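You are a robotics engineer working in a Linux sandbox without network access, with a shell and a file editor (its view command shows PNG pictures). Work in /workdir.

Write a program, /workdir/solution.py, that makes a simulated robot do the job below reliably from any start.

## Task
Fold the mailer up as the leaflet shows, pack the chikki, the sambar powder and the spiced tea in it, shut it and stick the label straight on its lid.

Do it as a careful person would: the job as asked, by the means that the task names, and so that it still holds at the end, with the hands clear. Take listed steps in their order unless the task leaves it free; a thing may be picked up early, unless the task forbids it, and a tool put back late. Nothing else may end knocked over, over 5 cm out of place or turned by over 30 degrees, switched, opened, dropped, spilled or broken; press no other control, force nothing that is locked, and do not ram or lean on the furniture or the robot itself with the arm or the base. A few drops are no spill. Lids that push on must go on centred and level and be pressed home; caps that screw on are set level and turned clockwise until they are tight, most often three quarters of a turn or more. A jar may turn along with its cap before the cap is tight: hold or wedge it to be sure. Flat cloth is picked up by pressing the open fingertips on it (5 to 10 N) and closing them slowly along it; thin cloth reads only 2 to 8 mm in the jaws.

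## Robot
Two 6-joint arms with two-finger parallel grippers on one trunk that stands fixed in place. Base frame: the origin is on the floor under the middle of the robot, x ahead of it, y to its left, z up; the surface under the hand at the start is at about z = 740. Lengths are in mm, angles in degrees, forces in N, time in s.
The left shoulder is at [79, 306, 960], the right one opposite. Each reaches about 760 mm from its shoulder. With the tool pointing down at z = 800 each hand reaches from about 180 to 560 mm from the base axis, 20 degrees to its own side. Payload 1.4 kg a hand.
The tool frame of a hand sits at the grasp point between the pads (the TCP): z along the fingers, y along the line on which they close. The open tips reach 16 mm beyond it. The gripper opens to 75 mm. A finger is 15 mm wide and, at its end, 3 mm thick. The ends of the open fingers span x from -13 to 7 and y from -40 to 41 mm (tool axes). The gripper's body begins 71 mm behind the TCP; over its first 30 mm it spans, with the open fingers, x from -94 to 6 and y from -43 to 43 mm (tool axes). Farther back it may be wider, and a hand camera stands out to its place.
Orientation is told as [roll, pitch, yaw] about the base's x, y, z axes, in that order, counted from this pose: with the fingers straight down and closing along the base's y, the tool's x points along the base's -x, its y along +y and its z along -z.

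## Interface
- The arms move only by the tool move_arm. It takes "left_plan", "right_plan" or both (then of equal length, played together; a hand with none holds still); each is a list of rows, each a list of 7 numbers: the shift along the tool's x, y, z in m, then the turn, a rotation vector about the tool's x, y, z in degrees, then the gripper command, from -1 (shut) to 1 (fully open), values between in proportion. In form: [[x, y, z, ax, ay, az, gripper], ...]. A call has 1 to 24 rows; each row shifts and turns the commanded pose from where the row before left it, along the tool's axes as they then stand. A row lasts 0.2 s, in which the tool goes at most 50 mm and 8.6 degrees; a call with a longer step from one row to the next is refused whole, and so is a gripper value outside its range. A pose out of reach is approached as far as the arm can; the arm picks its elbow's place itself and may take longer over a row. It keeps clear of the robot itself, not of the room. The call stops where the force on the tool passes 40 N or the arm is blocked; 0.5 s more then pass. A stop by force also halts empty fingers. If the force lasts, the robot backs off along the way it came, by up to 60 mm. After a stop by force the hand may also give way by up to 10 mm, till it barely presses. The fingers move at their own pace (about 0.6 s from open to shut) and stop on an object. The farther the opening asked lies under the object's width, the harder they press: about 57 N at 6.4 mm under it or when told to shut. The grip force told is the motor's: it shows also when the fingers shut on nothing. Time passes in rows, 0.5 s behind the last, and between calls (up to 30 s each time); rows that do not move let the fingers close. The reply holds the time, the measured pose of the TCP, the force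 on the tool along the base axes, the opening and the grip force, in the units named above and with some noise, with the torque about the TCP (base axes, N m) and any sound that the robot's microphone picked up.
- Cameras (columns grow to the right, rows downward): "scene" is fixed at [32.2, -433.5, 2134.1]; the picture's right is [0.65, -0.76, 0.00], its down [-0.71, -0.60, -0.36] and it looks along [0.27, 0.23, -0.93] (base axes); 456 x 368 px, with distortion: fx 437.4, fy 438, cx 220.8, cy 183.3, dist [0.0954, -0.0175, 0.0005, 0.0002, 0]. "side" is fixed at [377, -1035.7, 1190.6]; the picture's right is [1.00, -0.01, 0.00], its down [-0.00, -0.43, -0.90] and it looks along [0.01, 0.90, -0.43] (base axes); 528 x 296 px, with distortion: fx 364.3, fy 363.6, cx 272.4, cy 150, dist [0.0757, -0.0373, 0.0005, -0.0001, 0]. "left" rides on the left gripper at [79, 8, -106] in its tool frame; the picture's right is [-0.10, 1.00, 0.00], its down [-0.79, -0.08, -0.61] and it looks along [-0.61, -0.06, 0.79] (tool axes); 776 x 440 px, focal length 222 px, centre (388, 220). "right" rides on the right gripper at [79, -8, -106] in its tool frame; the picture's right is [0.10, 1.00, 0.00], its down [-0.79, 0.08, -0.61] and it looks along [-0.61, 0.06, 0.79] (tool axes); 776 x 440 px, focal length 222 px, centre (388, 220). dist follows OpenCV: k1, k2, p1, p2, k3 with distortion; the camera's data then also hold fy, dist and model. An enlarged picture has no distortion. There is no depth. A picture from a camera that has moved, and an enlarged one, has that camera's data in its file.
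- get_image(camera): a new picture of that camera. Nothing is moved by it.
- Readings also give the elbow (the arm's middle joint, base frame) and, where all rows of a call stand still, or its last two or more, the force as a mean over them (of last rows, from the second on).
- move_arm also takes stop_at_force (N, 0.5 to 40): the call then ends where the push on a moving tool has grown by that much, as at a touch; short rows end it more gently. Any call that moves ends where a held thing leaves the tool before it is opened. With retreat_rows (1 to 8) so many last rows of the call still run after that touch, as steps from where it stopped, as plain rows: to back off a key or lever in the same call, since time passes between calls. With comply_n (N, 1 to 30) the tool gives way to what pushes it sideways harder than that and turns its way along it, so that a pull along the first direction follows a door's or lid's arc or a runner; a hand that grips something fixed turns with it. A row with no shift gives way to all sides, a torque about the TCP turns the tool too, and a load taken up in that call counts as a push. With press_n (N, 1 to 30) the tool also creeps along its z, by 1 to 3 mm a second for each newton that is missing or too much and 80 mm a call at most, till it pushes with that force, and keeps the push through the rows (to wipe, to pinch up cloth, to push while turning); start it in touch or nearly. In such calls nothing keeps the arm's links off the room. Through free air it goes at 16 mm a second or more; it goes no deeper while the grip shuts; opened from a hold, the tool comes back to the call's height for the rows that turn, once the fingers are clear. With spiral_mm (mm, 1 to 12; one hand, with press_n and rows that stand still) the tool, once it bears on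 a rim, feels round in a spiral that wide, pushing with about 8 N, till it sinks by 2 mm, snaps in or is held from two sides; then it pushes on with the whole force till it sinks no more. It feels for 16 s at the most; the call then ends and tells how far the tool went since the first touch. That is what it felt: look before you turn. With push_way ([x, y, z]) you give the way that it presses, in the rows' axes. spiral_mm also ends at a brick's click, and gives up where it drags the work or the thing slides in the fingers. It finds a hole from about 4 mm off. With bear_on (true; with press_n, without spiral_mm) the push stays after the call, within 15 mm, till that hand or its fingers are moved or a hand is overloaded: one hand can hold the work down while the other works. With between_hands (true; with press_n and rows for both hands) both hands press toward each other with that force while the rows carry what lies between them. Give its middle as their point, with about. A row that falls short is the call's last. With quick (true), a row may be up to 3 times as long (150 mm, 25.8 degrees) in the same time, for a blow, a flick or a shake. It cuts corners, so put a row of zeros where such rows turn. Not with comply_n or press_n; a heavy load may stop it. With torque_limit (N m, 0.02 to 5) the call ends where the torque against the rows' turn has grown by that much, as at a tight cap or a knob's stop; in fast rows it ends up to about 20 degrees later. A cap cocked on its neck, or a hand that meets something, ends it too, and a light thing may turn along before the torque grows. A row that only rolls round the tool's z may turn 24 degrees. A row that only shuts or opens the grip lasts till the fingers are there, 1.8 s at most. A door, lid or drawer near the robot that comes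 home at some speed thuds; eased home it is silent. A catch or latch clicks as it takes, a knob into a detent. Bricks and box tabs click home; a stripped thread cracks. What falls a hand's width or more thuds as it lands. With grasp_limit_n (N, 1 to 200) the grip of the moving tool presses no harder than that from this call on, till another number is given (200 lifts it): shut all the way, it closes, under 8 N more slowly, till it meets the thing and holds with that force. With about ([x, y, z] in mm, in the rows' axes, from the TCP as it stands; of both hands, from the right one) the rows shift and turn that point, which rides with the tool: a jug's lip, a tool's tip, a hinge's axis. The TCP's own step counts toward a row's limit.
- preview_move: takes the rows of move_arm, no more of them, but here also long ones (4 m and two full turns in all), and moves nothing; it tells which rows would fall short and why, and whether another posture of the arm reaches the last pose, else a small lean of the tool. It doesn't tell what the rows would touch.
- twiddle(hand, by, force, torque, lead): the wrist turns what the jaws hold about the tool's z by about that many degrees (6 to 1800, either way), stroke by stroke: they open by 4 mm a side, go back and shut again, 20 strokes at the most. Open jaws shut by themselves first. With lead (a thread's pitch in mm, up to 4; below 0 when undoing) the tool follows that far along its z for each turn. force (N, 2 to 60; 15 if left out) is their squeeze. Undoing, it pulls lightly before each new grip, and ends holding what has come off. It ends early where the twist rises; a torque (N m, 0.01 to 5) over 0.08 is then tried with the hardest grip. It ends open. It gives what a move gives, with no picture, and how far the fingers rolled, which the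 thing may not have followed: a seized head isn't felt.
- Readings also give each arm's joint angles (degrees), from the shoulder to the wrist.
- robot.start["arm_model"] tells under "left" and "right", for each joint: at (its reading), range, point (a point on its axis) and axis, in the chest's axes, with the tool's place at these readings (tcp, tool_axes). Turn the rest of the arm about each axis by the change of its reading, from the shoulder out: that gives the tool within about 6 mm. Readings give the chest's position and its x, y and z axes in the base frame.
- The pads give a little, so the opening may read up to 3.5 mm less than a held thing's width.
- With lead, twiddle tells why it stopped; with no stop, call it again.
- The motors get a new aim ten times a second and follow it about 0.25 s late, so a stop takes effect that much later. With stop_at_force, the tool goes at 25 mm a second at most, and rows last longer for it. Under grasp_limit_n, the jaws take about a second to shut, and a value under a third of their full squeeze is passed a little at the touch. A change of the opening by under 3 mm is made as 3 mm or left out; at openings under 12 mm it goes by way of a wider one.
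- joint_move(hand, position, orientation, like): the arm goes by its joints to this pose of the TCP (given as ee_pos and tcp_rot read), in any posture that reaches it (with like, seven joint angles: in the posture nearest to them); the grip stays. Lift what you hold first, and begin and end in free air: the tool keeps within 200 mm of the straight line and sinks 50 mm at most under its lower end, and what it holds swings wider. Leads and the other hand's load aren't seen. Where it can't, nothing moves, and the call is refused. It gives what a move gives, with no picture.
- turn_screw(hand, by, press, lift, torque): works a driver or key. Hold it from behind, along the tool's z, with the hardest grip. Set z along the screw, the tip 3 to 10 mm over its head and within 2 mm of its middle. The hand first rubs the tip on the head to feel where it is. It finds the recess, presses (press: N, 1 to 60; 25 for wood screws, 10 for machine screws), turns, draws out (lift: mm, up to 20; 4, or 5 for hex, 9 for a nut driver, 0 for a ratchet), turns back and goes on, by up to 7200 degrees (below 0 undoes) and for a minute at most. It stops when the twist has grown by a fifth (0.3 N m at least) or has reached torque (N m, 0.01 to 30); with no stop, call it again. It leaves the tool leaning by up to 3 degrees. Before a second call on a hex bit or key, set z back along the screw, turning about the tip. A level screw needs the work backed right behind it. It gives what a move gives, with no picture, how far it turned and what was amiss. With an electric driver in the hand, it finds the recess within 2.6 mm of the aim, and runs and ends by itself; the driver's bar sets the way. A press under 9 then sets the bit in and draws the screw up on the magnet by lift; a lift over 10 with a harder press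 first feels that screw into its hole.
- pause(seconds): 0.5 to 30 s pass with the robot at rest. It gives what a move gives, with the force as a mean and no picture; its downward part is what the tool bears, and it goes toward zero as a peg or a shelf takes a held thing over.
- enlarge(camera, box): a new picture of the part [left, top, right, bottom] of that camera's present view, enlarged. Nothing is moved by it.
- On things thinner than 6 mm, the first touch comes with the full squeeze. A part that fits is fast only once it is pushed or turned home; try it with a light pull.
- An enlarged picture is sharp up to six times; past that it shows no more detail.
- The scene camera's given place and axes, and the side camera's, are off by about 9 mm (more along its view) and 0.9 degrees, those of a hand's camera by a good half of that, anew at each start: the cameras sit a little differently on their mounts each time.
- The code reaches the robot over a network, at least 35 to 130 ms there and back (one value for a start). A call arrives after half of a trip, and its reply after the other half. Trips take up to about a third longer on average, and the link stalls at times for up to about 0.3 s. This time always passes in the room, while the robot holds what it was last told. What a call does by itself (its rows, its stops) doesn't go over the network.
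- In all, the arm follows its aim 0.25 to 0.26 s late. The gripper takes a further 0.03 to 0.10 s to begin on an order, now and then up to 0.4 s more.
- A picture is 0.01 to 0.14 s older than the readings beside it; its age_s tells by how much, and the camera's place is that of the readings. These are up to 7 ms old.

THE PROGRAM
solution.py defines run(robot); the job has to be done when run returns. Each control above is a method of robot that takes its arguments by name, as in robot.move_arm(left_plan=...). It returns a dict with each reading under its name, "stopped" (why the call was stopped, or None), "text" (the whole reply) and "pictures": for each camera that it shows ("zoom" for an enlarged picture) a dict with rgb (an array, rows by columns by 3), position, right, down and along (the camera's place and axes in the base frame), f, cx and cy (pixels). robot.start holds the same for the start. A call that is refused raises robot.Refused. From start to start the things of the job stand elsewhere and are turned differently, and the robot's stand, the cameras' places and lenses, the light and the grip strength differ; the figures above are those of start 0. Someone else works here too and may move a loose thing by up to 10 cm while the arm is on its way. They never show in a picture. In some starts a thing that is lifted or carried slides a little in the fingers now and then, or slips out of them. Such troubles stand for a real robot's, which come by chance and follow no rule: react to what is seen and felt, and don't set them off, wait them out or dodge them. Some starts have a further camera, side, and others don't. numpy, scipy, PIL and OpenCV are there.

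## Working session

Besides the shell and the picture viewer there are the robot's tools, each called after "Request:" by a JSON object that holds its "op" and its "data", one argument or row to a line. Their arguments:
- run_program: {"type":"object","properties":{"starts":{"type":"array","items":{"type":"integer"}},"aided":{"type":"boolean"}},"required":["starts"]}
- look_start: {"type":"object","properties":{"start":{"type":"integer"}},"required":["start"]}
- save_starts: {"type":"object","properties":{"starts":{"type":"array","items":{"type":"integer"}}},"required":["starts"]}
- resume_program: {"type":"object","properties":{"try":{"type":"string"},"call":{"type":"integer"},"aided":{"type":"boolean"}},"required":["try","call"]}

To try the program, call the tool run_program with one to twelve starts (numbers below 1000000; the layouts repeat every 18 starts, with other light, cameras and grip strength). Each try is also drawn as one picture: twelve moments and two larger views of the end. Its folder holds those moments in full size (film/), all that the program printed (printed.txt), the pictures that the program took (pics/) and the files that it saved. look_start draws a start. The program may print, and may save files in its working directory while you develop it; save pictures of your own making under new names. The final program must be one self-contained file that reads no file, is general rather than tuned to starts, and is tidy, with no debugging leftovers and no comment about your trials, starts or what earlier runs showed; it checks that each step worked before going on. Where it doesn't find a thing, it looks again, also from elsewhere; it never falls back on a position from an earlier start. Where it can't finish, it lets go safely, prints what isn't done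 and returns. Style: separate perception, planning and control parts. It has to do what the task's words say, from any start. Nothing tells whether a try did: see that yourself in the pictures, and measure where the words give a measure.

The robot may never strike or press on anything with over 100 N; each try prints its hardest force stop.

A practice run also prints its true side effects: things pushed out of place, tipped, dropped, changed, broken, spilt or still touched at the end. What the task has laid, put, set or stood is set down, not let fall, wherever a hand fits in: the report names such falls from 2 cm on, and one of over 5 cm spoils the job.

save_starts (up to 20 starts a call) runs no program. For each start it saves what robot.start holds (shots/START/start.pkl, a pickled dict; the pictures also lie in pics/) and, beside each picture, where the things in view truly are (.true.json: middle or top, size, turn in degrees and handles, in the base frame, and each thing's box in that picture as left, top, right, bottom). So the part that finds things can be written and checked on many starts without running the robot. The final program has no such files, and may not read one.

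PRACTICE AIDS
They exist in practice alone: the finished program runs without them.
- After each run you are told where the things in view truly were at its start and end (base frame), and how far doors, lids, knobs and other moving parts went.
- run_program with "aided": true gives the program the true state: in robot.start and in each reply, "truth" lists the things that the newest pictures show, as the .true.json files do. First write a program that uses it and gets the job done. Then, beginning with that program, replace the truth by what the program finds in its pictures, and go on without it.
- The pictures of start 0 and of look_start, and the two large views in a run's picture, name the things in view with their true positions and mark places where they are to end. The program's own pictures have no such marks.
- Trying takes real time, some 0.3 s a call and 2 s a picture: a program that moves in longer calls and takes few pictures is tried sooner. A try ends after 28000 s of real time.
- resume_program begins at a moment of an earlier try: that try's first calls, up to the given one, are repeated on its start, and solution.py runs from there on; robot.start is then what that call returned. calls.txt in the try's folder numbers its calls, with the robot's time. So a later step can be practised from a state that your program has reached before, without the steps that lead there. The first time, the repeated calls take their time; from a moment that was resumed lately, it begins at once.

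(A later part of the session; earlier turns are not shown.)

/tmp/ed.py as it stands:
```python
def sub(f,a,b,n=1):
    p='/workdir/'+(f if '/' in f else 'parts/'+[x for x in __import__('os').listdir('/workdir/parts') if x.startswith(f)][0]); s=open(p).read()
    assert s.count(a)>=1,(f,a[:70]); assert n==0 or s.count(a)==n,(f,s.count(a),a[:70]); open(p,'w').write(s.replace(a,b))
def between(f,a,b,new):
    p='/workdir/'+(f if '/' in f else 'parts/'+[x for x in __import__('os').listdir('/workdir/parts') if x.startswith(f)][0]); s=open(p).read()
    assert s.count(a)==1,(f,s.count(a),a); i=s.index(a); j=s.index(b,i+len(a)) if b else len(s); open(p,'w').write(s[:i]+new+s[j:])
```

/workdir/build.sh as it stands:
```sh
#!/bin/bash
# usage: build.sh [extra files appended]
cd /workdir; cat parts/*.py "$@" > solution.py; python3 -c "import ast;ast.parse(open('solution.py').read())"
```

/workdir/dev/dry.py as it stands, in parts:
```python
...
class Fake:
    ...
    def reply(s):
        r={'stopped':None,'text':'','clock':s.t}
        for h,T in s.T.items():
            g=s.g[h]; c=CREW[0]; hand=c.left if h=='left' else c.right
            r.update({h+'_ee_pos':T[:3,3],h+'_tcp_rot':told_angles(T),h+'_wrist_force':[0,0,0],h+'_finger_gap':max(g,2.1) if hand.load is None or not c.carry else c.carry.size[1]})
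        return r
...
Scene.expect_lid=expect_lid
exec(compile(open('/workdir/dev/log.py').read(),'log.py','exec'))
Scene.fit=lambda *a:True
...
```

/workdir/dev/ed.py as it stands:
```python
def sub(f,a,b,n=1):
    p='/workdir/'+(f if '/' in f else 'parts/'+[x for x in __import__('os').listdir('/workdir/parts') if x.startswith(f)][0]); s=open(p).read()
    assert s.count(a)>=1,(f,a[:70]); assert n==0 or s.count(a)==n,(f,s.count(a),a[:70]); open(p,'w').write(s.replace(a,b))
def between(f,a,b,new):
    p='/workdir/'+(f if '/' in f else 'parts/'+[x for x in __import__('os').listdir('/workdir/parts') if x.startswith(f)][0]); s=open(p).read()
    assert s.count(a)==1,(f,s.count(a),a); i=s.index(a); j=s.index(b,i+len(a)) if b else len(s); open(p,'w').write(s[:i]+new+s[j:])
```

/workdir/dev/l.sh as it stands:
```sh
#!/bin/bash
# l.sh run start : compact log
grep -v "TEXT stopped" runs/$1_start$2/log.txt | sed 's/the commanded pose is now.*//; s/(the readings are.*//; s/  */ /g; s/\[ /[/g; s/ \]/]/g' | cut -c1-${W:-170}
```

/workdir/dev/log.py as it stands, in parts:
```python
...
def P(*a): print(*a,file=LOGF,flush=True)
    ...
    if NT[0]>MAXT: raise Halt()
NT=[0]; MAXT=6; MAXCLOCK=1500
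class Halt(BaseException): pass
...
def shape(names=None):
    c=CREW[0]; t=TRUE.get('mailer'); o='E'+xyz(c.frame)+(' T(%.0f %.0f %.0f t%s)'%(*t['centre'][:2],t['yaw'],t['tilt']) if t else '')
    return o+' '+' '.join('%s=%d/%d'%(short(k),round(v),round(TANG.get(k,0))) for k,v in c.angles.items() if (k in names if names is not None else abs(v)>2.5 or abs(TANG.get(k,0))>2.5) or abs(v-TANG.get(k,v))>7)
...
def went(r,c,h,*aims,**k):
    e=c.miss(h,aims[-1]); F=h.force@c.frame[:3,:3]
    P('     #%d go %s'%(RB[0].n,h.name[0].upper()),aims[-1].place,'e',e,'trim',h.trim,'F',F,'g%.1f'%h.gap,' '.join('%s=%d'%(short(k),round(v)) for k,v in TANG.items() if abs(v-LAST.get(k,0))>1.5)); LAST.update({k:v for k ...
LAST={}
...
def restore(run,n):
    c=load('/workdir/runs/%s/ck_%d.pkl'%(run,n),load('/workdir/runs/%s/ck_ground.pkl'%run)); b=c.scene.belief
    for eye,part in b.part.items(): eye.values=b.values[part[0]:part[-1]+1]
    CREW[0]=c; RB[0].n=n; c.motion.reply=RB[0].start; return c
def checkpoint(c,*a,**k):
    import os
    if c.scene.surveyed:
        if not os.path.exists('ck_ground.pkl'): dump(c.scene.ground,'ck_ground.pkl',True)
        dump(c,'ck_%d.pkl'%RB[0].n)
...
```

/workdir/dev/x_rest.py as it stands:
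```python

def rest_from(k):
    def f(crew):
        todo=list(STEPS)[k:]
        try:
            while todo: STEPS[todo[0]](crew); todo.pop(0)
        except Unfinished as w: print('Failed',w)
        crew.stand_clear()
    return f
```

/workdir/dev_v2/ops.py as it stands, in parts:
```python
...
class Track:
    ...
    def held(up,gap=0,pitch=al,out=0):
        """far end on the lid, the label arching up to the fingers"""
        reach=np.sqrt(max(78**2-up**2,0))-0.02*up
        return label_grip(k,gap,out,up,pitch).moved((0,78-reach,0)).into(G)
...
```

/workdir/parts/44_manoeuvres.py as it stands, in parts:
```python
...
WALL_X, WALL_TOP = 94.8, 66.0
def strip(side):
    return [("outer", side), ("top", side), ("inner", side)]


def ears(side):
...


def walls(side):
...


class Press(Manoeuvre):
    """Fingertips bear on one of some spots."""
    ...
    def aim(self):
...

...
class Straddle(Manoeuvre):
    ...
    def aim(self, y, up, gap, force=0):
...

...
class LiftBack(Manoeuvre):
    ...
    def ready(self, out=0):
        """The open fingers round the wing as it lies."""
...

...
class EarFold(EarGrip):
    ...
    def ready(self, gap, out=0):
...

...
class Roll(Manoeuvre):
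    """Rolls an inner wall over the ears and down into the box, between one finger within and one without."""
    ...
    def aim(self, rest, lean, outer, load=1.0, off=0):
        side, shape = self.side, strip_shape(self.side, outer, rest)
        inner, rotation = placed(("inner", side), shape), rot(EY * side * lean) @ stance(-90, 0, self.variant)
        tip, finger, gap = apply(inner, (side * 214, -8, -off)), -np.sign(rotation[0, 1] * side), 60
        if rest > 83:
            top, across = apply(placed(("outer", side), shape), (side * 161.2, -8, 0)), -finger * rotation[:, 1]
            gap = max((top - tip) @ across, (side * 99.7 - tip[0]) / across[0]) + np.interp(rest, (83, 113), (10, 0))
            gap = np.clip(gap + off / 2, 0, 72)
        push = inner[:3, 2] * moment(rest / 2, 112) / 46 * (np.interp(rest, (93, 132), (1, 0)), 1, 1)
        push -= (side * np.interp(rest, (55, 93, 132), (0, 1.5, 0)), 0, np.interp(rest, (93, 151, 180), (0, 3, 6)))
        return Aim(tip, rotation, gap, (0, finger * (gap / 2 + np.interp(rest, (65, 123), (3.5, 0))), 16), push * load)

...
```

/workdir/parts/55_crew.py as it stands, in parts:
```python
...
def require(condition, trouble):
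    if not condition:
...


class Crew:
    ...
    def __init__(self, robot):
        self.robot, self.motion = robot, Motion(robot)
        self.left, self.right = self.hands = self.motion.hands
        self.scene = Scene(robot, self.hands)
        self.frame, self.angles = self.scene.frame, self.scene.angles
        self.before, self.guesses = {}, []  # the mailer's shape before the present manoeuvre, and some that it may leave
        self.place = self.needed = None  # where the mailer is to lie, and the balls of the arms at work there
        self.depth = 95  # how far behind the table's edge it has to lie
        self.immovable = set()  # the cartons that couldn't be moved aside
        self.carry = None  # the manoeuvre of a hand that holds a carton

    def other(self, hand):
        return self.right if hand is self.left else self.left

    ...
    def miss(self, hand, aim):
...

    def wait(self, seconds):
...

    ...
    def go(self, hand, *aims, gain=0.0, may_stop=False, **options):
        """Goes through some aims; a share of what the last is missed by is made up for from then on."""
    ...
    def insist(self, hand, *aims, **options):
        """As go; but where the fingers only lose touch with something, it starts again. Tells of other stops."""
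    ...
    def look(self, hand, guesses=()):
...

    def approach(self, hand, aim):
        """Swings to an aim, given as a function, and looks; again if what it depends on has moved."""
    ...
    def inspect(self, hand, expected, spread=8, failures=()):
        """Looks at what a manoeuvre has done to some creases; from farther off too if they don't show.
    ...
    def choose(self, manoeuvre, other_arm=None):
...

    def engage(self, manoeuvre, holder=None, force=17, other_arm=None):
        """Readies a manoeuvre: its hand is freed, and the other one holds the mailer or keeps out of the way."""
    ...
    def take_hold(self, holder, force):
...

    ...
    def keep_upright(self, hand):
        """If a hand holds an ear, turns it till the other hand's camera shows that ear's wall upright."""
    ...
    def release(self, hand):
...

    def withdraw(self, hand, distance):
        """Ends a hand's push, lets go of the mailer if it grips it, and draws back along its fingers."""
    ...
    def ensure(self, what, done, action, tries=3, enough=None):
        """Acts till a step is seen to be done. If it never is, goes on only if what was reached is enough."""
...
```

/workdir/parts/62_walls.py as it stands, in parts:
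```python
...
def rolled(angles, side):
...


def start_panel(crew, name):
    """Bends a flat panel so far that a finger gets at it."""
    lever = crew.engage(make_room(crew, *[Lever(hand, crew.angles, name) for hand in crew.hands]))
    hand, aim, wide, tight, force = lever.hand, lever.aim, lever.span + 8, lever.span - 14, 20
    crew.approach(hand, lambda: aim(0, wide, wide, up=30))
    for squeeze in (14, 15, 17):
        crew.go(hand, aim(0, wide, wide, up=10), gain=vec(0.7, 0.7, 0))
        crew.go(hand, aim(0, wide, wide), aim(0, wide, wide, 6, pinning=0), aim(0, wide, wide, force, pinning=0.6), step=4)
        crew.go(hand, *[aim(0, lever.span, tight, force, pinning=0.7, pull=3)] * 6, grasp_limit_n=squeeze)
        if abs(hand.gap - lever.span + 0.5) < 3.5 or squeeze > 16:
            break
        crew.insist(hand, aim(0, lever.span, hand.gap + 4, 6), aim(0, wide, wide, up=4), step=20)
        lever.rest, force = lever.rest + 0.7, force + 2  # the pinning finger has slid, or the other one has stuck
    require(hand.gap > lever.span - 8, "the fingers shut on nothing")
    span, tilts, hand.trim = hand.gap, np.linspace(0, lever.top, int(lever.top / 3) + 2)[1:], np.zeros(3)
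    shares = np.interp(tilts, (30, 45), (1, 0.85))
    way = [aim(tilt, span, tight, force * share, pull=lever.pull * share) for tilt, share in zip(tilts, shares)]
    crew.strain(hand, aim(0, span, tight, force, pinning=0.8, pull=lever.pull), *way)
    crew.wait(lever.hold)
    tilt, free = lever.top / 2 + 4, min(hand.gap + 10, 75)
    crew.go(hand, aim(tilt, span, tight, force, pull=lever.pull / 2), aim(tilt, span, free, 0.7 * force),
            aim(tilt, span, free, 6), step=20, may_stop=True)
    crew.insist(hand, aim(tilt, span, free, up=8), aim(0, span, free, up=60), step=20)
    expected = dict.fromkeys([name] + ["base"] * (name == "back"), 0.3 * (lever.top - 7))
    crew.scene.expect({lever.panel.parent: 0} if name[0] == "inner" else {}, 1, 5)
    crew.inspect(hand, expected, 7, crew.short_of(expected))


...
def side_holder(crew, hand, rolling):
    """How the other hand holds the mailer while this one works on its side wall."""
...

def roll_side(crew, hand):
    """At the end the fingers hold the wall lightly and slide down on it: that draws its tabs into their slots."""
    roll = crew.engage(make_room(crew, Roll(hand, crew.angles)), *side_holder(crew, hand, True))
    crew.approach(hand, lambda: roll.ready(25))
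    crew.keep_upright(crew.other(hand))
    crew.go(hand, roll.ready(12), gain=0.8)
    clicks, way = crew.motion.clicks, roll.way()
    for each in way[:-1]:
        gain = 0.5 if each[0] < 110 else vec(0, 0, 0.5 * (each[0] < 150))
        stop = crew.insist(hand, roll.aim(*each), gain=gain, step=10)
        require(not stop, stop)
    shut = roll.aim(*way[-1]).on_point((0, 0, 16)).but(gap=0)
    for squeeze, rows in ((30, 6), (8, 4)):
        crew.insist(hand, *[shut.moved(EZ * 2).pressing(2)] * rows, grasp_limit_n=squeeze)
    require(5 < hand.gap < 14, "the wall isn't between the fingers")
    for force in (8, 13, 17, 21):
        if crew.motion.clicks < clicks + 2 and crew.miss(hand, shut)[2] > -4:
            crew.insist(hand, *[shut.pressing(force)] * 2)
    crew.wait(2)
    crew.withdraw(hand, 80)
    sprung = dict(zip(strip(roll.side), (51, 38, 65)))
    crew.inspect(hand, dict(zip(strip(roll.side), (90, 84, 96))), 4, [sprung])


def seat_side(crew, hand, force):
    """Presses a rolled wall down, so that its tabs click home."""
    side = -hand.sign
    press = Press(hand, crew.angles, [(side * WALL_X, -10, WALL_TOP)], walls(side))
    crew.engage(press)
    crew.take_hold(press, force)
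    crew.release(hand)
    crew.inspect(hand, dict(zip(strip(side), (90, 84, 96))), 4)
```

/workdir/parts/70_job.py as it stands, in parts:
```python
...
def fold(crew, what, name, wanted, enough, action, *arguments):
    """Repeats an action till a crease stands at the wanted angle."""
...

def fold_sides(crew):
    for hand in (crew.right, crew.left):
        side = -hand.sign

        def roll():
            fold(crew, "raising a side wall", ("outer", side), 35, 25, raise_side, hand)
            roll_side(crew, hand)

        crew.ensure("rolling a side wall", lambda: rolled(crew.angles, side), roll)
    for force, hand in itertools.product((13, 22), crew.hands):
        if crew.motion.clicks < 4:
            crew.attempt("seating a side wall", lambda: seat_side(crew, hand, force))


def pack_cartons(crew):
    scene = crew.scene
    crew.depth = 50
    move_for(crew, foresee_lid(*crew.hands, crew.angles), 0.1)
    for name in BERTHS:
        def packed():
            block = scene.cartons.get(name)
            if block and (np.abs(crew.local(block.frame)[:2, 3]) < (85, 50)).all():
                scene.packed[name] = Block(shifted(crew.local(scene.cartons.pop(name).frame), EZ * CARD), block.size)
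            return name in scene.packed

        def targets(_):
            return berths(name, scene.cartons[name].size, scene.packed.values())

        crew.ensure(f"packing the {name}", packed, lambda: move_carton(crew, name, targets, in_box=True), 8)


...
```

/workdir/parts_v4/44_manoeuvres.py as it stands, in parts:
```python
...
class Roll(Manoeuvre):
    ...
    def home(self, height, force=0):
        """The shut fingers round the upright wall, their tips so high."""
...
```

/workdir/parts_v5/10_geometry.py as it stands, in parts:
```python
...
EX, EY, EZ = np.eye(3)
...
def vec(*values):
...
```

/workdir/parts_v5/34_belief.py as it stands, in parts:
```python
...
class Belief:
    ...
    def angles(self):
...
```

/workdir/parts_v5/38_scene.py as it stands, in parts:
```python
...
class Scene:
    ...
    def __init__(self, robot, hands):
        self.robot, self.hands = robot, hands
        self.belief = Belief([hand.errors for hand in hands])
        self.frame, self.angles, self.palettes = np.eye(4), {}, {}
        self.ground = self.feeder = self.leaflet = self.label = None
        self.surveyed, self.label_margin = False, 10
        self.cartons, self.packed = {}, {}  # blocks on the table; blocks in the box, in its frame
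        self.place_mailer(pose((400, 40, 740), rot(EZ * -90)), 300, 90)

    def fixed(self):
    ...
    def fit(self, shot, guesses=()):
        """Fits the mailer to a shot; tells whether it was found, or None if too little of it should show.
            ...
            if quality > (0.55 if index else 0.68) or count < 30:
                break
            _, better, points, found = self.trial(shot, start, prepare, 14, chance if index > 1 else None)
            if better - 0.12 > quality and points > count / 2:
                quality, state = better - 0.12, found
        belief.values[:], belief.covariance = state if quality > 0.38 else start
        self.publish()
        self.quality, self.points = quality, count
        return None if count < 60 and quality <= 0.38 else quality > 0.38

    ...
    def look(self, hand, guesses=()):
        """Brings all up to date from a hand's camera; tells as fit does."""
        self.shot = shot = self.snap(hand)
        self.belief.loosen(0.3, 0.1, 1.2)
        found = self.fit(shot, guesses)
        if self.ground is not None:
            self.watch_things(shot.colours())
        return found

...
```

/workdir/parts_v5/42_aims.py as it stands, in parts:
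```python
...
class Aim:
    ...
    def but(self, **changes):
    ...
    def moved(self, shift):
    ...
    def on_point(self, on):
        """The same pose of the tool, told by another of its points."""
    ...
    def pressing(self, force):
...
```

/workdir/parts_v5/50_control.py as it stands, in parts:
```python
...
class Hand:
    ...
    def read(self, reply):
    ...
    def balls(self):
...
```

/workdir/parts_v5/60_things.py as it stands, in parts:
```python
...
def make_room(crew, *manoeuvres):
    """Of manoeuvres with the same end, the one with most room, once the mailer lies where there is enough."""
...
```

View /workdir/runs/089_start13/film.png

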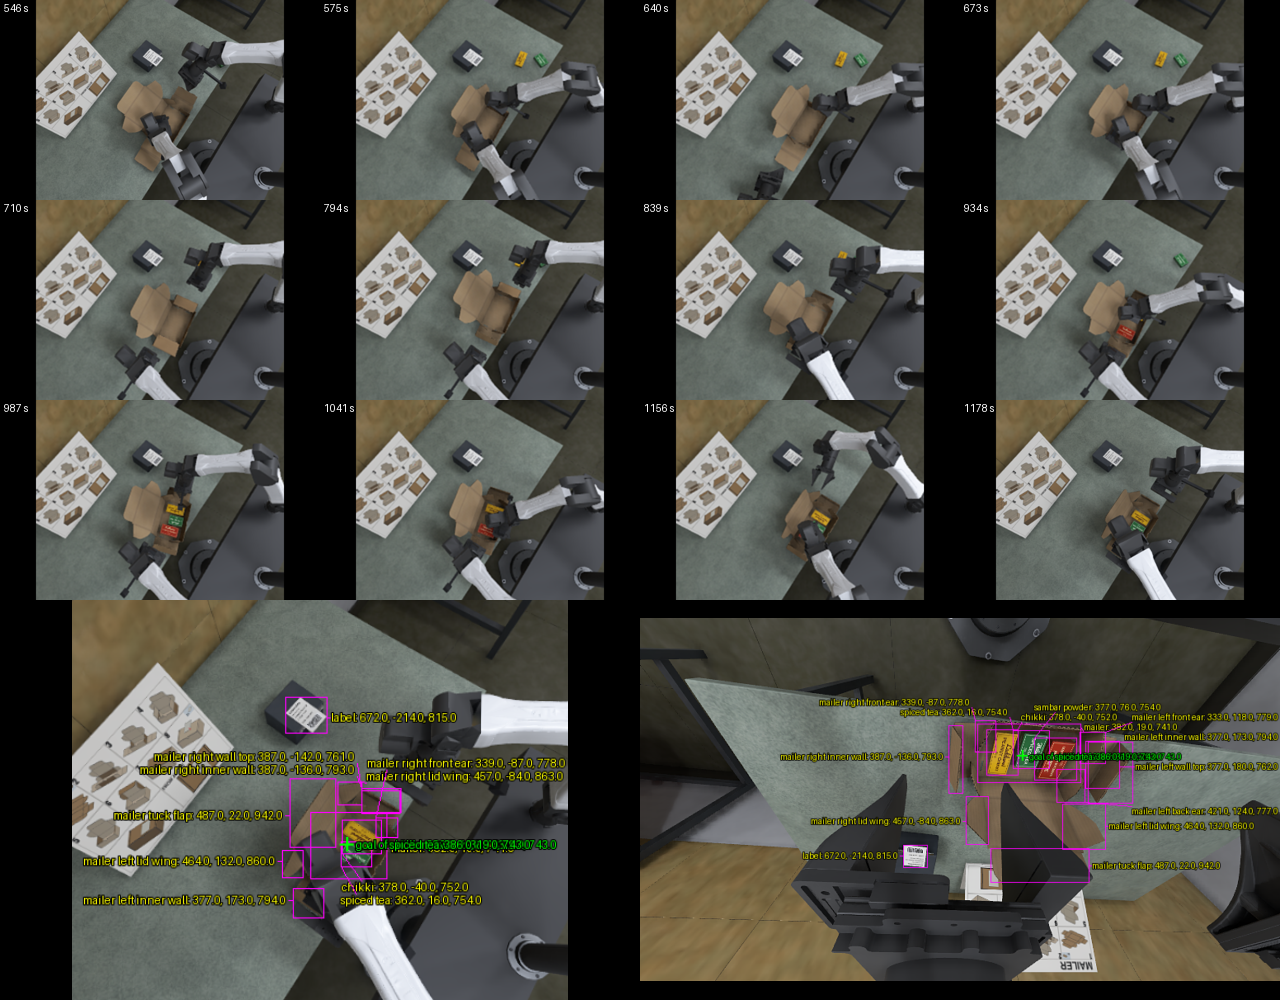

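```bash
cd /workdir && dev/l.sh 089 13 | sed -n '14,55p;80,120p' | cut -c1-165
```

```text
 #291 go R [75.7 -8. 103.6] e [1.2 -0.2 -0.7] trim [-0.8 0.8 0.5] F [2.9 0.1 1.6] g60.2 i+=30 t+=8 fe+=90 o+=90 be+=90
 #292 go R [55.1 -8. 87.3] e [4.9 -0.8 -2.7] trim [-3.2 1.2 1.9] F [4.2 -3.2 2.] g60.2 i+=42 t+=33
 #293 go R [50.8 -8. 70.9] e [-2. -0.7 1.5] trim [-2.2 1.6 1.1] F [1.1 -2.1 3.] g60.2 t+=51
 #294 go R [52.3 -8. 54.2] e [2.4 -0.3 -2.6] trim [-2.2 1.6 2.4] F [0. 0.1 2.7] g49.1 i+=44 t+=73
 #295 go R [58.1 -8. 39.1] e [1.1 -2. -2.] trim [-2.2 1.6 3.4] F [2.5 -4.5 2.8] g40.5 t+=90
 #296 go R [68.4 -8. 27.3] e [-0.6 -2.9 -0.6] trim [-2.2 1.6 3.4] F [2.7 -3.9 1.5] g32.7 i+=59 t+=92
 #297 go R [78. -8. 21.5] e [0.8 -2.1 2.8] trim [-2.2 1.6 3.4] F [0.1 2. 10.] g23.2 i+=69
 #298 go R [94.8 -8. 20.6] e [-2.8 -2.2 5.3] trim [-2.2 1.6 3.4] F [1.5 -1. 3.8] g15.1 i+=97 t+=74
 #299 go R [94.8 -8. 20.6] e [-2.5 -2.1 5.4] trim [-2.2 1.6 3.4] F [1.3 -0.4 3.2] g15.1 
!!! #299 rolling a side wall: the wall isn't between the fingers
 #300 go R [94.7 -31.9 91.4] e [-2.1 0.7 4.] trim [-2.2 1.6 3.4] F [-0.1 1.8 -0.7] g37.0 i+=53 be-=73 t+=49 fe+=85 o+=51 be+=85
 #301 go L [-118.3 -4.8 106.6] e [-0.8 1.6 1.9] trim [1. 1.5 2.5] F [1.6 3.8 -0.9] g24.0 be-=71 be+=74
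 park L
 park R
 #304 look L True q0.75/232 d [2.5 -8.6 -0.3] E(415 18 -89) T(409 28 -87 t0) back=76/74 o+=42/50 t+=2/49 i+=13/53
 #305 look R True q0.71/201 d [-1.8 2.7 0.1] E(413 17 -89) T(409 28 -87 t0) back=74/74 o+=51/50 t+=34/49 i+=42/53
 recovered E(413 17 -89) T(409 28 -87 t0) front=84/85 back=74/74 lid=-30/-29 fe+=86/85 be+=72/74 w+=9/10 o+=51/50 t+=34/49 i+=42/53 fe-=85/84 be-=73/71 i-=16/15
== #305 t589 cpu5 roll_side R
 choose Roll R 1.24 20 
 choose EarGrip L 0.94 (30,-1) 
 #307 look L True q0.78/315 d [-1.8 -0.7 0.5] E(414 16 -89) T(409 28 -87 t0) 
 #308 go L [-111.6 24.9 76.2] e [-0.2 -1.7 -2.2] trim [0.2 1.4 1.8] F [1. 1.4 -0.1] g21.1 back=74
 #309 go L [-107.2 31. 47.1] e [-0.6 1.6 0.3] trim [0.5 0.6 1.6] F [0.9 3.4 -0.9] g21.1 
 #310 go L [-107.2 31. 47.1] e [0.6 1.2 0.1] trim [0.5 0.6 1.6] F [0.2 1.8 1.1] g1.9 be-=73
 #310 grip 1.9
 #311 go L [-107.2 21. 39.2] e [-0.3 0.7 0.1] trim [0.5 0.6 1.6] F [0.6 1.9 6.7] g1.9 back=87
 #313 look R True q0.59/267 d [-0.6 -4.2 -0.4] E(415 15 -88) T(411 27 -86 t1) be+=75/84
 #314 go R [103.2 -8. 90.5] e [0.3 0.2 0.1] trim [-0.3 -0.2 -0.1] F [0.7 -0.6 1.] g64.8 o+=46 be+=84
 #315 go R [86.6 -8. 83.2] e [0.3 0.6 1.5] trim [-0.4 -0.4 -0.8] F [0.1 -2.2 -1.8] g57.0 o+=54
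 #316 go R [73. -8. 80.1] e [0.7 0.9 0.3] trim [-0.8 -0.9 -1.] F [1. -3.7 -0.6] g57.0 i+=55 t+=52 o+=61 be+=86
 #317 go R [60.2 -8. 74.7] e [2.2 0.8 -0.3] trim [-1.9 -1.3 -0.8] F [1.3 -1.3 -1.7] g57.0 o+=70
 #318 go R [48.4 -8. 67.3] e [1.8 0.1 -0.4] trim [-2.8 -1.3 -0.6] F [1.3 -1.3 0.6] g59.9 i+=57 t+=55 fe+=87 o+=76 be+=88
 #319 go R [52.3 -8. 54.2] e [2.9 -3.2 -5.2] trim [-2.8 -1.3 2.] F [3.3 -2.7 2.2] g49.1 i+=68 t+=58 o+=82
 #320 go R [58.1 -8. 39.1] e [1.8 -6.2 -5.8] trim [-2.8 -1.3 4.9] F [2.7 -0.5 -0.7] g41.3 i+=77 t+=66 fe+=89 o+=87
 #321 go R [68.4 -8. 27.3] e [0.1 -9. -4.4] trim [-2.8 -1.3 4.9] F [0.2 -0.2 1.6] g32.4 i+=81 t+=75 o+=88
 #322 go R [78. -8. 21.5] e [1.4 -9.6 -3.3] trim [-2.8 -1.3 4.9] F [-0.1 -1.5 2.2] g22.7 i+=88 t+=79
 #323 go R [94.8 -8. 20.6] e [0.8 -9.4 -3.8] trim [-2.8 -1.3 4.9] F [-1.3 1.5 -1.8] g8.9 i+=108 t+=72 o+=90 be+=90
 #324 go R [94.8 -8. 20.6] e [0.8 -9.4 -3.8] trim [-2.8 -1.3 4.9] F [-1.8 1.5 -1.6] g8.9 
 #325 go R [94.8 -8. 18.6] e [0.4 -10.5 -4.1] trim [-2.8 -1.3 4.9] F [0.3 -0.2 6.4] g8.9 
 #327 go R [94.8 -35.4 98.8] e [-3.4 0.7 6.6] trim [-2.8 -1.3 4.9] F [-2.1 3.6 -0.1] g30.8 i+=106
 #328 look R True q0.71/249 d [0.5 0.8 -0.4] E(414 15 -88) T(410 28 -87 t0) be+=75/90 o+=90/90 t+=84/73 i+=95/106
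 -> E(414 15 -88) T(410 28 -87 t0) front=87/85 back=89/87 lid=-29/-28 fe+=86/90 be+=75/90 w+=10/10 o+=90/90 t+=84/73 i+=95/106 fe-=83/84 be-=72/72 i-=15/15
== #349 t659 cpu9 roll_side L
 choose Roll L 1.29 20 
 #351 look L True q0.59/256 d [-1.1 0.8 -0.9] E(415 15 -88) T(410 30 -86 t0) be+=75/90 t+=84/73 i+=97/108
 #352 go L [-179.6 -8. 86.5] e [0.2 -0.7 -1.3] trim [-0.2 0.6 1.1] F [-0.7 1.7 -1.4] g60.2 o-=45
 #353 go L [-105.5 -8. 111.2] e [0.2 -1. -0.3] trim [-0.2 1.1 1.2] F [-0.8 0.5 -1.1] g60.2 fe-=88 be-=88 o-=79 t-=2 i-=21
 #354 go L [-75.7 -8. 103.6] e [-0.8 -0. -1.] trim [0.1 1.1 1.7] F [-2.2 -1.7 -1.5] g60.2 fe-=90 be-=90 o-=90 t-=8 i-=30
 #355 go L [-55.1 -8. 87.3] e [-4.2 -0.2 -2.5] trim [2.2 1.2 3.] F [-3.5 -2.2 2.] g59.9 t-=31 i-=43
 #356 go L [-50.8 -8. 70.9] e [1.1 0.3 0.6] trim [1.7 1.1 2.7] F [-2.1 -2.4 2.] g60.2 i+=108 t-=49
 #357 go L [-52.3 -8. 54.2] e [-1.5 0. -2.8] trim [1.7 1.1 4.1] F [0.3 0.1 1.5] g49.1 t-=70 i-=45
 #358 go L [-58.1 -8. 39.1] e [-2.5 -0.2 -0.] trim [1.7 1.1 4.1] F [0.2 1.4 3.5] g40.2 t-=81 i-=53
 #359 go L [-68.4 -8. 27.3] e [-0.8 -1.3 -0.7] trim [1.7 1.1 4.1] F [-0.5 -0.1 3.7] g32.4 t-=85 i-=66
 #360 go L [-78. -8. 21.5] e [-2.5 -1.4 1.2] trim [1.7 1.1 4.1] F [1.2 1.6 6.3] g22.1 i-=78
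 #361 go L [-94.7 -8. 20.6] e [-1.4 -1.3 3.1] trim [1.7 1.1 4.1] F [-0.9 -1.3 1.1] g8.6 t-=69 i-=111
 #362 go L [-94.7 -8. 20.6] e [-1.4 -1.3 3.1] trim [1.7 1.1 4.1] F [0.2 -0.5 1.4] g8.6 
 #363 go L [-94.7 -8. 18.6] e [-2.1 -2.1 5.2] trim [1.7 1.1 4.1] F [-1.3 -0.9 10.9] g8.6 
 #364 go L [-94.7 -8. 18.6] e [-3. -2.1 5.1] trim [1.7 1.1 4.1] F [-1.5 -1.8 16.5] g8.6 
 #365 go L [-94.7 -8. 18.6] e [-2.8 -3.1 4.7] trim [1.7 1.1 4.1] F [-1.3 -1.8 21.] g8.6 
 #366 go L [-94.7 -8. 18.6] e [-3.9 -4. 4.3] trim [1.7 1.1 4.1] F [-1.2 -1.9 24.1] g8.6 
 #368 go L [-94.8 -35.4 98.8] e [2.8 2.6 3.9] trim [1.7 1.1 4.1] F [1.7 2.5 -1.1] g30.8 i-=109
 #369 look L True q0.74/195 d [2. -2. -0.5] E(415 16 -88) T(410 29 -86 t0) be+=75/90 t+=84/72 i+=98/108 be-=71/90 o-=90/90 t-=84/69 i-=96/109
 -> E(415 16 -88) T(410 29 -86 t0) front=87/85 back=85/83 lid=-30/-28 fe+=86/90 be+=75/90 w+=9/10 o+=91/90 t+=84/72 i+=98/108 fe-=85/90 be-=71/90 o-=90/90 t-=84/69 i
== #369 t689 cpu10 seat_side L 
 choose Press L 1.30 ([-94.8 -10. 66.],t0>-180,c180) 
 #370 go R [95.9 -50.3 99.3] e [0.4 1.5 2.1] trim [-0.7 1.7 1.5] F [-1.1 0.8 -2.5] g30.8 fe-=84 i+=75 be-=81 o-=49 t+=57 o+=85 t-=45 i-=65
 park R
 #373 look L False q0.32/164 d [0. 0. 0.] E(415 16 -88) T(379 7 -81 t0) back=85/73 be+=75/89 t+=84/48 i+=98/63 o-=90/49 t-=84/45 i-=96/65
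 #374 go L [-94.8 -10. 74.] e [-1. -2. -2.5] trim [0.8 1.6 2.] F [0.8 1. 1.1] g0.0 i+=63 back=73 be-=73 t+=48
 #375 go L [-94.8 -10. 66.] e [-7.9 -3.3 0.9] trim [0.8 1.6 2.] F [-2.3 -2.1 13.9] g0.0 
 #376 go L [-94.8 -10. 111.] e [-2. 3.2 1.3] trim [0.8 1.6 2.] F [-2.8 -4.6 -0.8] g0.0 be-=71 o-=45
 #377 look L False q0.32/161 d [0. 0. 0.] E(415 16 -88) T(379 7 -81 t0) back=85/72 be+=75/89 t+=84/48 i+=98/63 o-=90/45 t-=84/46 i-=96/65
 park L
 #379 look L True q0.50/104 d [-7.7 32.7 2.4] E(410 15 -86) T(379 7 -81 t0) o+=91/50 t+=84/48 i+=98/63 o-=87/45 t-=84/46 i-=96/65
 -> E(410 15 -86) T(379 7 -81 t0) front=88/85 back=79/72 lid=-30/-28 fe+=86/85 be+=75/72 w+=9/10 o+=91/50 t+=84/48 i+=98/63 fe-=85/84 be-=71/71 w-=3/0 o-=87/45 t-=84
== #379 t710 cpu15 seat_side R 
 choose Press R 1.30 ([94.8 -10. 66.],t0>-180,c-160) 
 #381 look R True q0.42/163 d [-12.9 16.4 -0.3] E(405 8 -85) T(379 7 -81 t0) o+=100/50 t+=84/48 i+=101/63 o-=86/45 t-=84/46 i-=96/65
 #382 go R [94.8 -10. 74.] e [-1.9 0.6 2.7] trim [1.5 -0.4 -2.2] F [0.7 -2.3 2.8] g0.0 i+=66 t+=45 fe+=85 o+=50 be+=74
 #383 go R [94.8 -10. 66.] e [-9.9 -0.4 5.5] trim [1.5 -0.4 -2.2] F [-2.4 -0.6 13.5] g0.0 i+=74 back=71 t+=36 o+=59 be+=90
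 #384 go R [94.8 -10. 111.] e [0.6 -0.8 -1.] trim [1.5 -0.4 -2.2] F [1.4 -2.2 -1.] g0.0 i+=64 t+=42 o+=51 be+=73
 #385 look R True q0.53/157 d [-2.8 -0.7 0.6] E(406 6 -86) T(379 7 -81 t0) o+=98/51 t+=87/42 i+=100/64 o-=86/45 t-=84/46 i-=96/65
 -> E(406 6 -86) T(379 7 -81 t0) front=79/85 back=75/72 lid=-26/-28 flap=-4/0 fe+=86/85 be+=75/73 w+=9/10 o+=98/51 t+=87/42 i+=100/64 fe-=85/84 be-=71/71 w-=3/0 o-=8
```

```bash
cd /workdir && echo "False looks in 087:"; grep -c "look . False" runs/087_start*/log.txt | sed 's/runs.087_//;s/.log.txt//' | tr '\n' ' '; echo; grep -h "look . False\|look . None" runs/087_start*/log.txt | cut -c1-110 | head -20; python3 - <<'E'
exec(open('/workdir/dev/ed.py').read())
sub('38','''return None if count < 60 and quality <= 0.38 else quality > 0.38''','''return None if count < 60 and quality <= 0.38 else bool(quality > 0.38)''')
between('62','def roll_side(crew, hand):',None,'''def roll_side(crew, hand):
    roll = crew.engage(make_room(crew, Roll(hand, crew.angles)), *side_holder(crew, hand, True))
    crew.approach(hand, lambda: roll.ready(25))
    crew.keep_upright(crew.other(hand))
    crew.go(hand, roll.ready(12), gain=0.8)
    clicks, way = crew.motion.clicks, roll.way()
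    crew.doubts[roll.side] = sprung(roll.side)
    for each in way[:-1]:
        gain = 0.5 if each[0] < 110 else vec(0, 0, 0.5 * (each[0] < 140))
        stop = crew.insist(hand, roll.aim(*each), gain=gain, step=10)
        require(not stop, stop)
    shut = roll.aim(*way[-1]).on_point((0, 0, 16)).but(gap=0).pressing(0)
    for up in (4, 9):
        crew.insist(hand, *[shut.moved(EZ * up)] * 4)
        if hand.gap < 11:
            break
        crew.insist(hand, *[shut.moved(EZ * 9).but(gap=hand.gap + 6)] * 2)  # the tabs have jammed on the base
    require(5 < hand.gap < 11, "the wall isn't between the fingers")
    draw_tabs_in(crew, hand, shut.moved(crew.miss(hand, shut) * (0, 1, 1) - hand.trim * (0, 1, 1)), clicks)
    crew.withdraw(hand, 80)
    crew.inspect(hand, seated(roll.side), 4)
    for force in (13, 22):
        if crew.motion.clicks < clicks + 2 and rolled(crew.angles, roll.side):
            seat_side(crew, hand, force)
    if crew.motion.clicks > clicks:
        del crew.doubts[roll.side]


def draw_tabs_in(crew, hand, shut, clicks):
    """The fingers hold the rolled wall lightly and slide down on it, which takes its inner side along."""
    crew.insist(hand, *[shut.pressing(2)] * 4, grasp_limit_n=7)
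    height = crew.miss(hand, shut)[2]
    for force in (8, 13, 17, 21, 25):
        if crew.motion.clicks < clicks + 2 and crew.miss(hand, shut)[2] > height - 6:
            crew.insist(hand, *[shut.pressing(force)] * 2)
    crew.wait(2)


def seat_side(crew, hand, force):
    """Presses a rolled wall down, so that its tabs click home."""
    side = -hand.sign
    press = Press(hand, crew.angles, [(side * (WALL_X - 1), -10, WALL_TOP)], walls(side))
    crew.choose(press, crew.other(hand).balls())
    crew.take_hold(press, force)
    crew.release(hand)
    crew.inspect(hand, seated(side), 4)
''')
sub('62','''def start_panel(crew, name):''','''def seated(side):
    return {**dict(zip(strip(side), (90, 82, 98))), **dict.fromkeys(ears(side), 89)}


def sprung(side):
    """The shape of a rolled side wall whose tabs haven't held."""
    return dict(zip(strip(side) + ears(side), (51, 44, 63, 85, 72)))


def start_panel(crew, name):''')
between('70','''    for force, hand in itertools.product((13, 22), crew.hands):''','''def pack_cartons''','''    crew.release(crew.right)
    for hand in crew.hands:
        crew.look(hand)


''')
sub('70','''def fold_sides(crew):
    for hand in (crew.right, crew.left):
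        side = -hand.sign

        def roll():
            fold(crew, "raising a side wall", ("outer", side), 35, 25, raise_side, hand)
            roll_side(crew, hand)

        crew.ensure("rolling a side wall", lambda: rolled(crew.angles, side), roll)
    crew.release(crew.right)
    for hand in crew.hands:
        crew.look(hand)
''','''def fold_sides(crew):
    def loose():
        return [hand for hand in (crew.right, crew.left) if not rolled(crew.angles, -hand.sign)]

    def roll():
        hand = loose()[0]
        fold(crew, "raising a side wall", ("outer", -hand.sign), 35, 25, raise_side, hand)
        roll_side(crew, hand)
        if crew.doubts and not loose():
            crew.release(crew.other(hand))
            crew.inspect(crew.other(hand), seated(hand.sign), 4)

    crew.ensure("rolling the side walls", lambda: not loose(), roll, 7)
''')
sub('55','''        self.carry = None  # the manoeuvre of a hand that holds a carton
''','''        self.carry = None  # the manoeuvre of a hand that holds a carton
        self.doubts = self.scene.doubts
''')
sub('38','''        self.cartons, self.packed = {}, {}  # blocks on the table; blocks in the box, in its frame
''','''        self.cartons, self.packed = {}, {}  # blocks on the table; blocks in the box, in its frame
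        self.doubts = {}  # for each side wall whose tabs weren't heard to click, the shape that it may spring to
''')
sub('38','''        found = self.fit(shot, guesses)
''','''        both = [{**self.doubts[1], **self.doubts[-1], "back": 72}] if len(self.doubts) > 1 else []
        found = self.fit(shot, [*guesses, *self.doubts.values(), *both])
''')
sub('44','''np.interp(rest, (93, 151, 180), (0, 3, 6)))''','''np.interp(rest, (93, 132, 165), (0, 2, 0)))''')
sub('dev/log.py',"""    CREW[0]=c; RB[0].n=n;""","""    if not hasattr(c,'doubts'): c.doubts=c.scene.doubts={}
    CREW[0]=c; RB[0].n=n;""")
sub('dev/log.py',"""'g%.1f'%h.gap,' '.join""","""'g%.1f'%h.gap+('/%.0f'%c.motion.reply[h.name+'_grip_force'] if h.gap<25 and h.aim.gap<h.gap else ''),' '.join""")
sub('dev/log.py',"""    import os
""","""    import os
    if GUARD and TRUE and max(abs(c.angles[k]-TANG.get(k,c.angles[k])) for k in ('front','back','lid',('outer',1),('outer',-1)))>28: P('GUARD',shape()); raise Halt()
""")
sub('dev/log.py',"NT=[0]; MAXT=6;","GUARD=True; NT=[0]; MAXT=6;")
E
cat > dev/x_go.py <<'E'
RESUME=('087_start13',279,lambda c:fold_sides(c))
E
./build.sh dev/log.py dev/x_rest.py dev/x_go.py
```

```text
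False looks in 087:
start0:0 start10:0 start12:0 start13:0 start14:1 start16:4 start2:1 start4:0 start5:0 start6:1 start7:0 start9:1 
    #201 look R None q0.00/0 d [0. 0. 0.] E(427 148 -93) T(422 158 -91 t0) 
    #24 look L None q0.00/0 d [0. 0. 0.] E(242 16 -88) T(255 18 -88 t0) 
    #231 look R False q0.34/95 d [0. 0. 0.] E(300 47 -88) T(311 51 -88 t10) back=65/54
    #297 look L None q0.00/0 d [0. 0. 0.] E(300 49 -87) T(313 53 -87 t0) 
    #164 look R False q0.24/167 d [0. 0. 0.] E(346 69 -95) T(252 20 -62 t26) front=83/66 back=73/26 lid=-24/0 
    #173 look L False q0.09/214 d [0. 0. 0.] E(346 69 -95) T(255 16 -68 t21) front=83/67 back=73/32 lid=-24/8 
    #174 look R False q0.32/239 d [0. 0. 0.] E(346 69 -95) T(255 16 -68 t21) front=83/67 back=73/32 lid=-24/8 
    #178 look L False q0.20/241 d [ 48.2 261.5   0. ] E(196 -39 -39) T(255 16 -68 t21) front=83/69 back=73/32 
    #25 look R None q0.00/0 d [0. 0. 0.] E(258 47 -50) T(270 41 -51 t0) 
    #47 look R None q0.15/6 d [0. 0. 0.] E(257 48 -50) T(270 41 -51 t0) 
    #157 look R False q0.33/106 d [0. 0. 0.] E(319 -5 -88) T(333 -13 -89 t9) back=63/50
    #187 look L None q0.00/0 d [0. 0. 0.] E(317 -2 -87) T(332 -10 -88 t0) 
    #197 look L None q0.00/0 d [0. 0. 0.] E(317 -2 -87) T(332 -10 -88 t0) 
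    #162 look R None q0.00/0 d [0. 0. 0.] E(398 82 -71) T(409 91 -70 t0) flap=0/-8
    #35 look R None q0.00/0 d [0. 0. 0.] E(397 144 -124) T(399 138 -125 t0) 
    #141 look L False q0.33/105 d [0. 0. 0.] E(375 85 -92) T(375 80 -93 t7) back=62/53
    #318 look R False q0.16/297 d [0. 0. 0.] E(355 -30 -93) T(337 -15 -107 t0) t+=42/34 be-=73/83
```

Request:
{"op": "resume_program", "data": {
  "try": "087_start13",
  "call": 279,
  "aided": true
}}

```text
start 13: the program ran to its end; ended at 655 s after 73 calls; force stops 0; side effects: parcel right side is still touched; parcel right inner is still touched; picture: runs/090_start13/film.png
truly, at the start (base frame, mm): mailer middle [480.0, 123.0, 741.0], turned -80.0 degrees; chikki middle [467.0, -385.0, 749.0], turned -79.0 degrees; mailer inside top [484.0, 123.0, 743.0], turned -80.0 degrees; sambar powder middle [532.0, 389.0, 751.0], turned 172.0 degrees; spiced tea middle [414.0, -177.0, 751.0], turned 25.0 degrees; label middle [672.0, -214.0, 815.0], turned -94.0 degrees; mailer right front ear middle [413.0, -12.0, 741.0], turned to -0.0 degrees (shut 90.0, open 0.0); mailer left inner wall middle [446.0, 319.0, 741.0], turned to 0.0 degrees (shut 90.0, open 0.0); mailer right inner wall middle [514.0, -74.0, 741.0], turned to 0.0 degrees (shut 90.0, open 0.0); mailer right wall top middle [508.0, -40.0, 741.0], turned to 0.0 degrees (shut 90.0, open 0.0); mailer left wall top middle [452.0, 285.0, 741.0], turned to 0.0 degrees (shut 90.0, open 0.0); mailer right outer wall middle [502.0, -5.0, 741.0], turned to -0.0 degrees (shut 90.0, open 0.0); mailer front wall middle [391.0, 107.0, 741.0], turned to 0.0 degrees (shut 90.0, open 0.0); mailer left front ear middle [372.0, 227.0, 741.0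], turned to -0.0 degrees (shut 90.0, open 0.0); mailer left outer wall middle [458.0, 251.0, 741.0], turned to -0.0 degrees (shut 90.0, open 0.0); mailer left back ear middle [547.0, 257.0, 741.0], turned to 0.0 degrees (shut 90.0, open 0.0)
truly, at the end (base frame, mm): mailer middle [418.0, 27.0, 742.0], turned -83.0 degrees; chikki middle [467.0, -385.0, 749.0], turned -79.0 degrees; mailer inside top [422.0, 27.0, 743.0], turned -83.0 degrees; sambar powder middle [379.0, 489.0, 751.0], turned -151.0 degrees; spiced tea middle [374.0, -440.0, 751.0], turned -24.0 degrees; label middle [672.0, -214.0, 815.0], turned -94.0 degrees; mailer right wall top middle [429.0, -68.0, 805.0], turned to 79.1 degrees (shut 90.0, open 0.0); mailer right inner wall middle [429.0, -64.0, 775.0], turned to 101.2 degrees (shut 90.0, open 0.0); mailer right outer wall middle [430.0, -71.0, 773.0], turned to 89.7 degrees (shut 90.0, open 0.0); mailer right front ear middle [396.0, -72.0, 772.0], turned to 89.5 degrees (shut 90.0, open 0.0); mailer right back ear middle [462.0, -64.0, 772.0], turned to 89.5 degrees (shut 90.0, open 0.0); mailer left wall top middle [406.0, 121.0, 805.0], turned to 80.8 degrees (shut 90.0, open 0.0); mailer left front ear middle [373.0, 117.0, 772.0], turned to 89.5 degrees (shut 90.0, open 0.0); mailer left inner wall middle [407.0, 118.0, 775.0], turned to 98.5 degrees (shut 90.0, open 0.0); mailer left outer wall middle [406.0, 125.0, 773.0], turned to 89.6 degrees (shut 90.0, open 0.0); mailer front wall middle [358.0, 20.0, 773.0], turned to 88.8 degrees (shut 90.0, open 0.0)
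truly, parts that move: mailer right front ear turns from 90 (shut) to 0 (open) degrees: -0 at the start, -0 to 90.1 on the way, 89.5 at the end; mailer left inner wall turns from 90 (shut) to 0 (open) degrees: 0 at the start, 0 to 109 on the way, 98.5 at the end; mailer right inner wall turns from 90 (shut) to 0 (open) degrees: 0 at the start, 0 to 108.9 on the way, 101.2 at the end; mailer right wall top turns from 90 (shut) to 0 (open) degrees: 0 at the start, -0.2 to 91.7 on the way, 79.1 at the end; mailer left wall top turns from 90 (shut) to 0 (open) degrees: 0 at the start, -0.3 to 98.2 on the way, 80.8 at the end; mailer right outer wall turns from 90 (shut) to 0 (open) degrees: -0 at the start, -0 to 90.4 on the way, 89.7 at the end; mailer front wall turns from 90 (shut) to 0 (open) degrees: 0 at the start, 0 to 88.8 on the way, 88.8 at the end; mailer left front ear turns from 90 (shut) to 0 (open) degrees: -0 at the start, -0 to 90 on the way, 89.5 at the end
```

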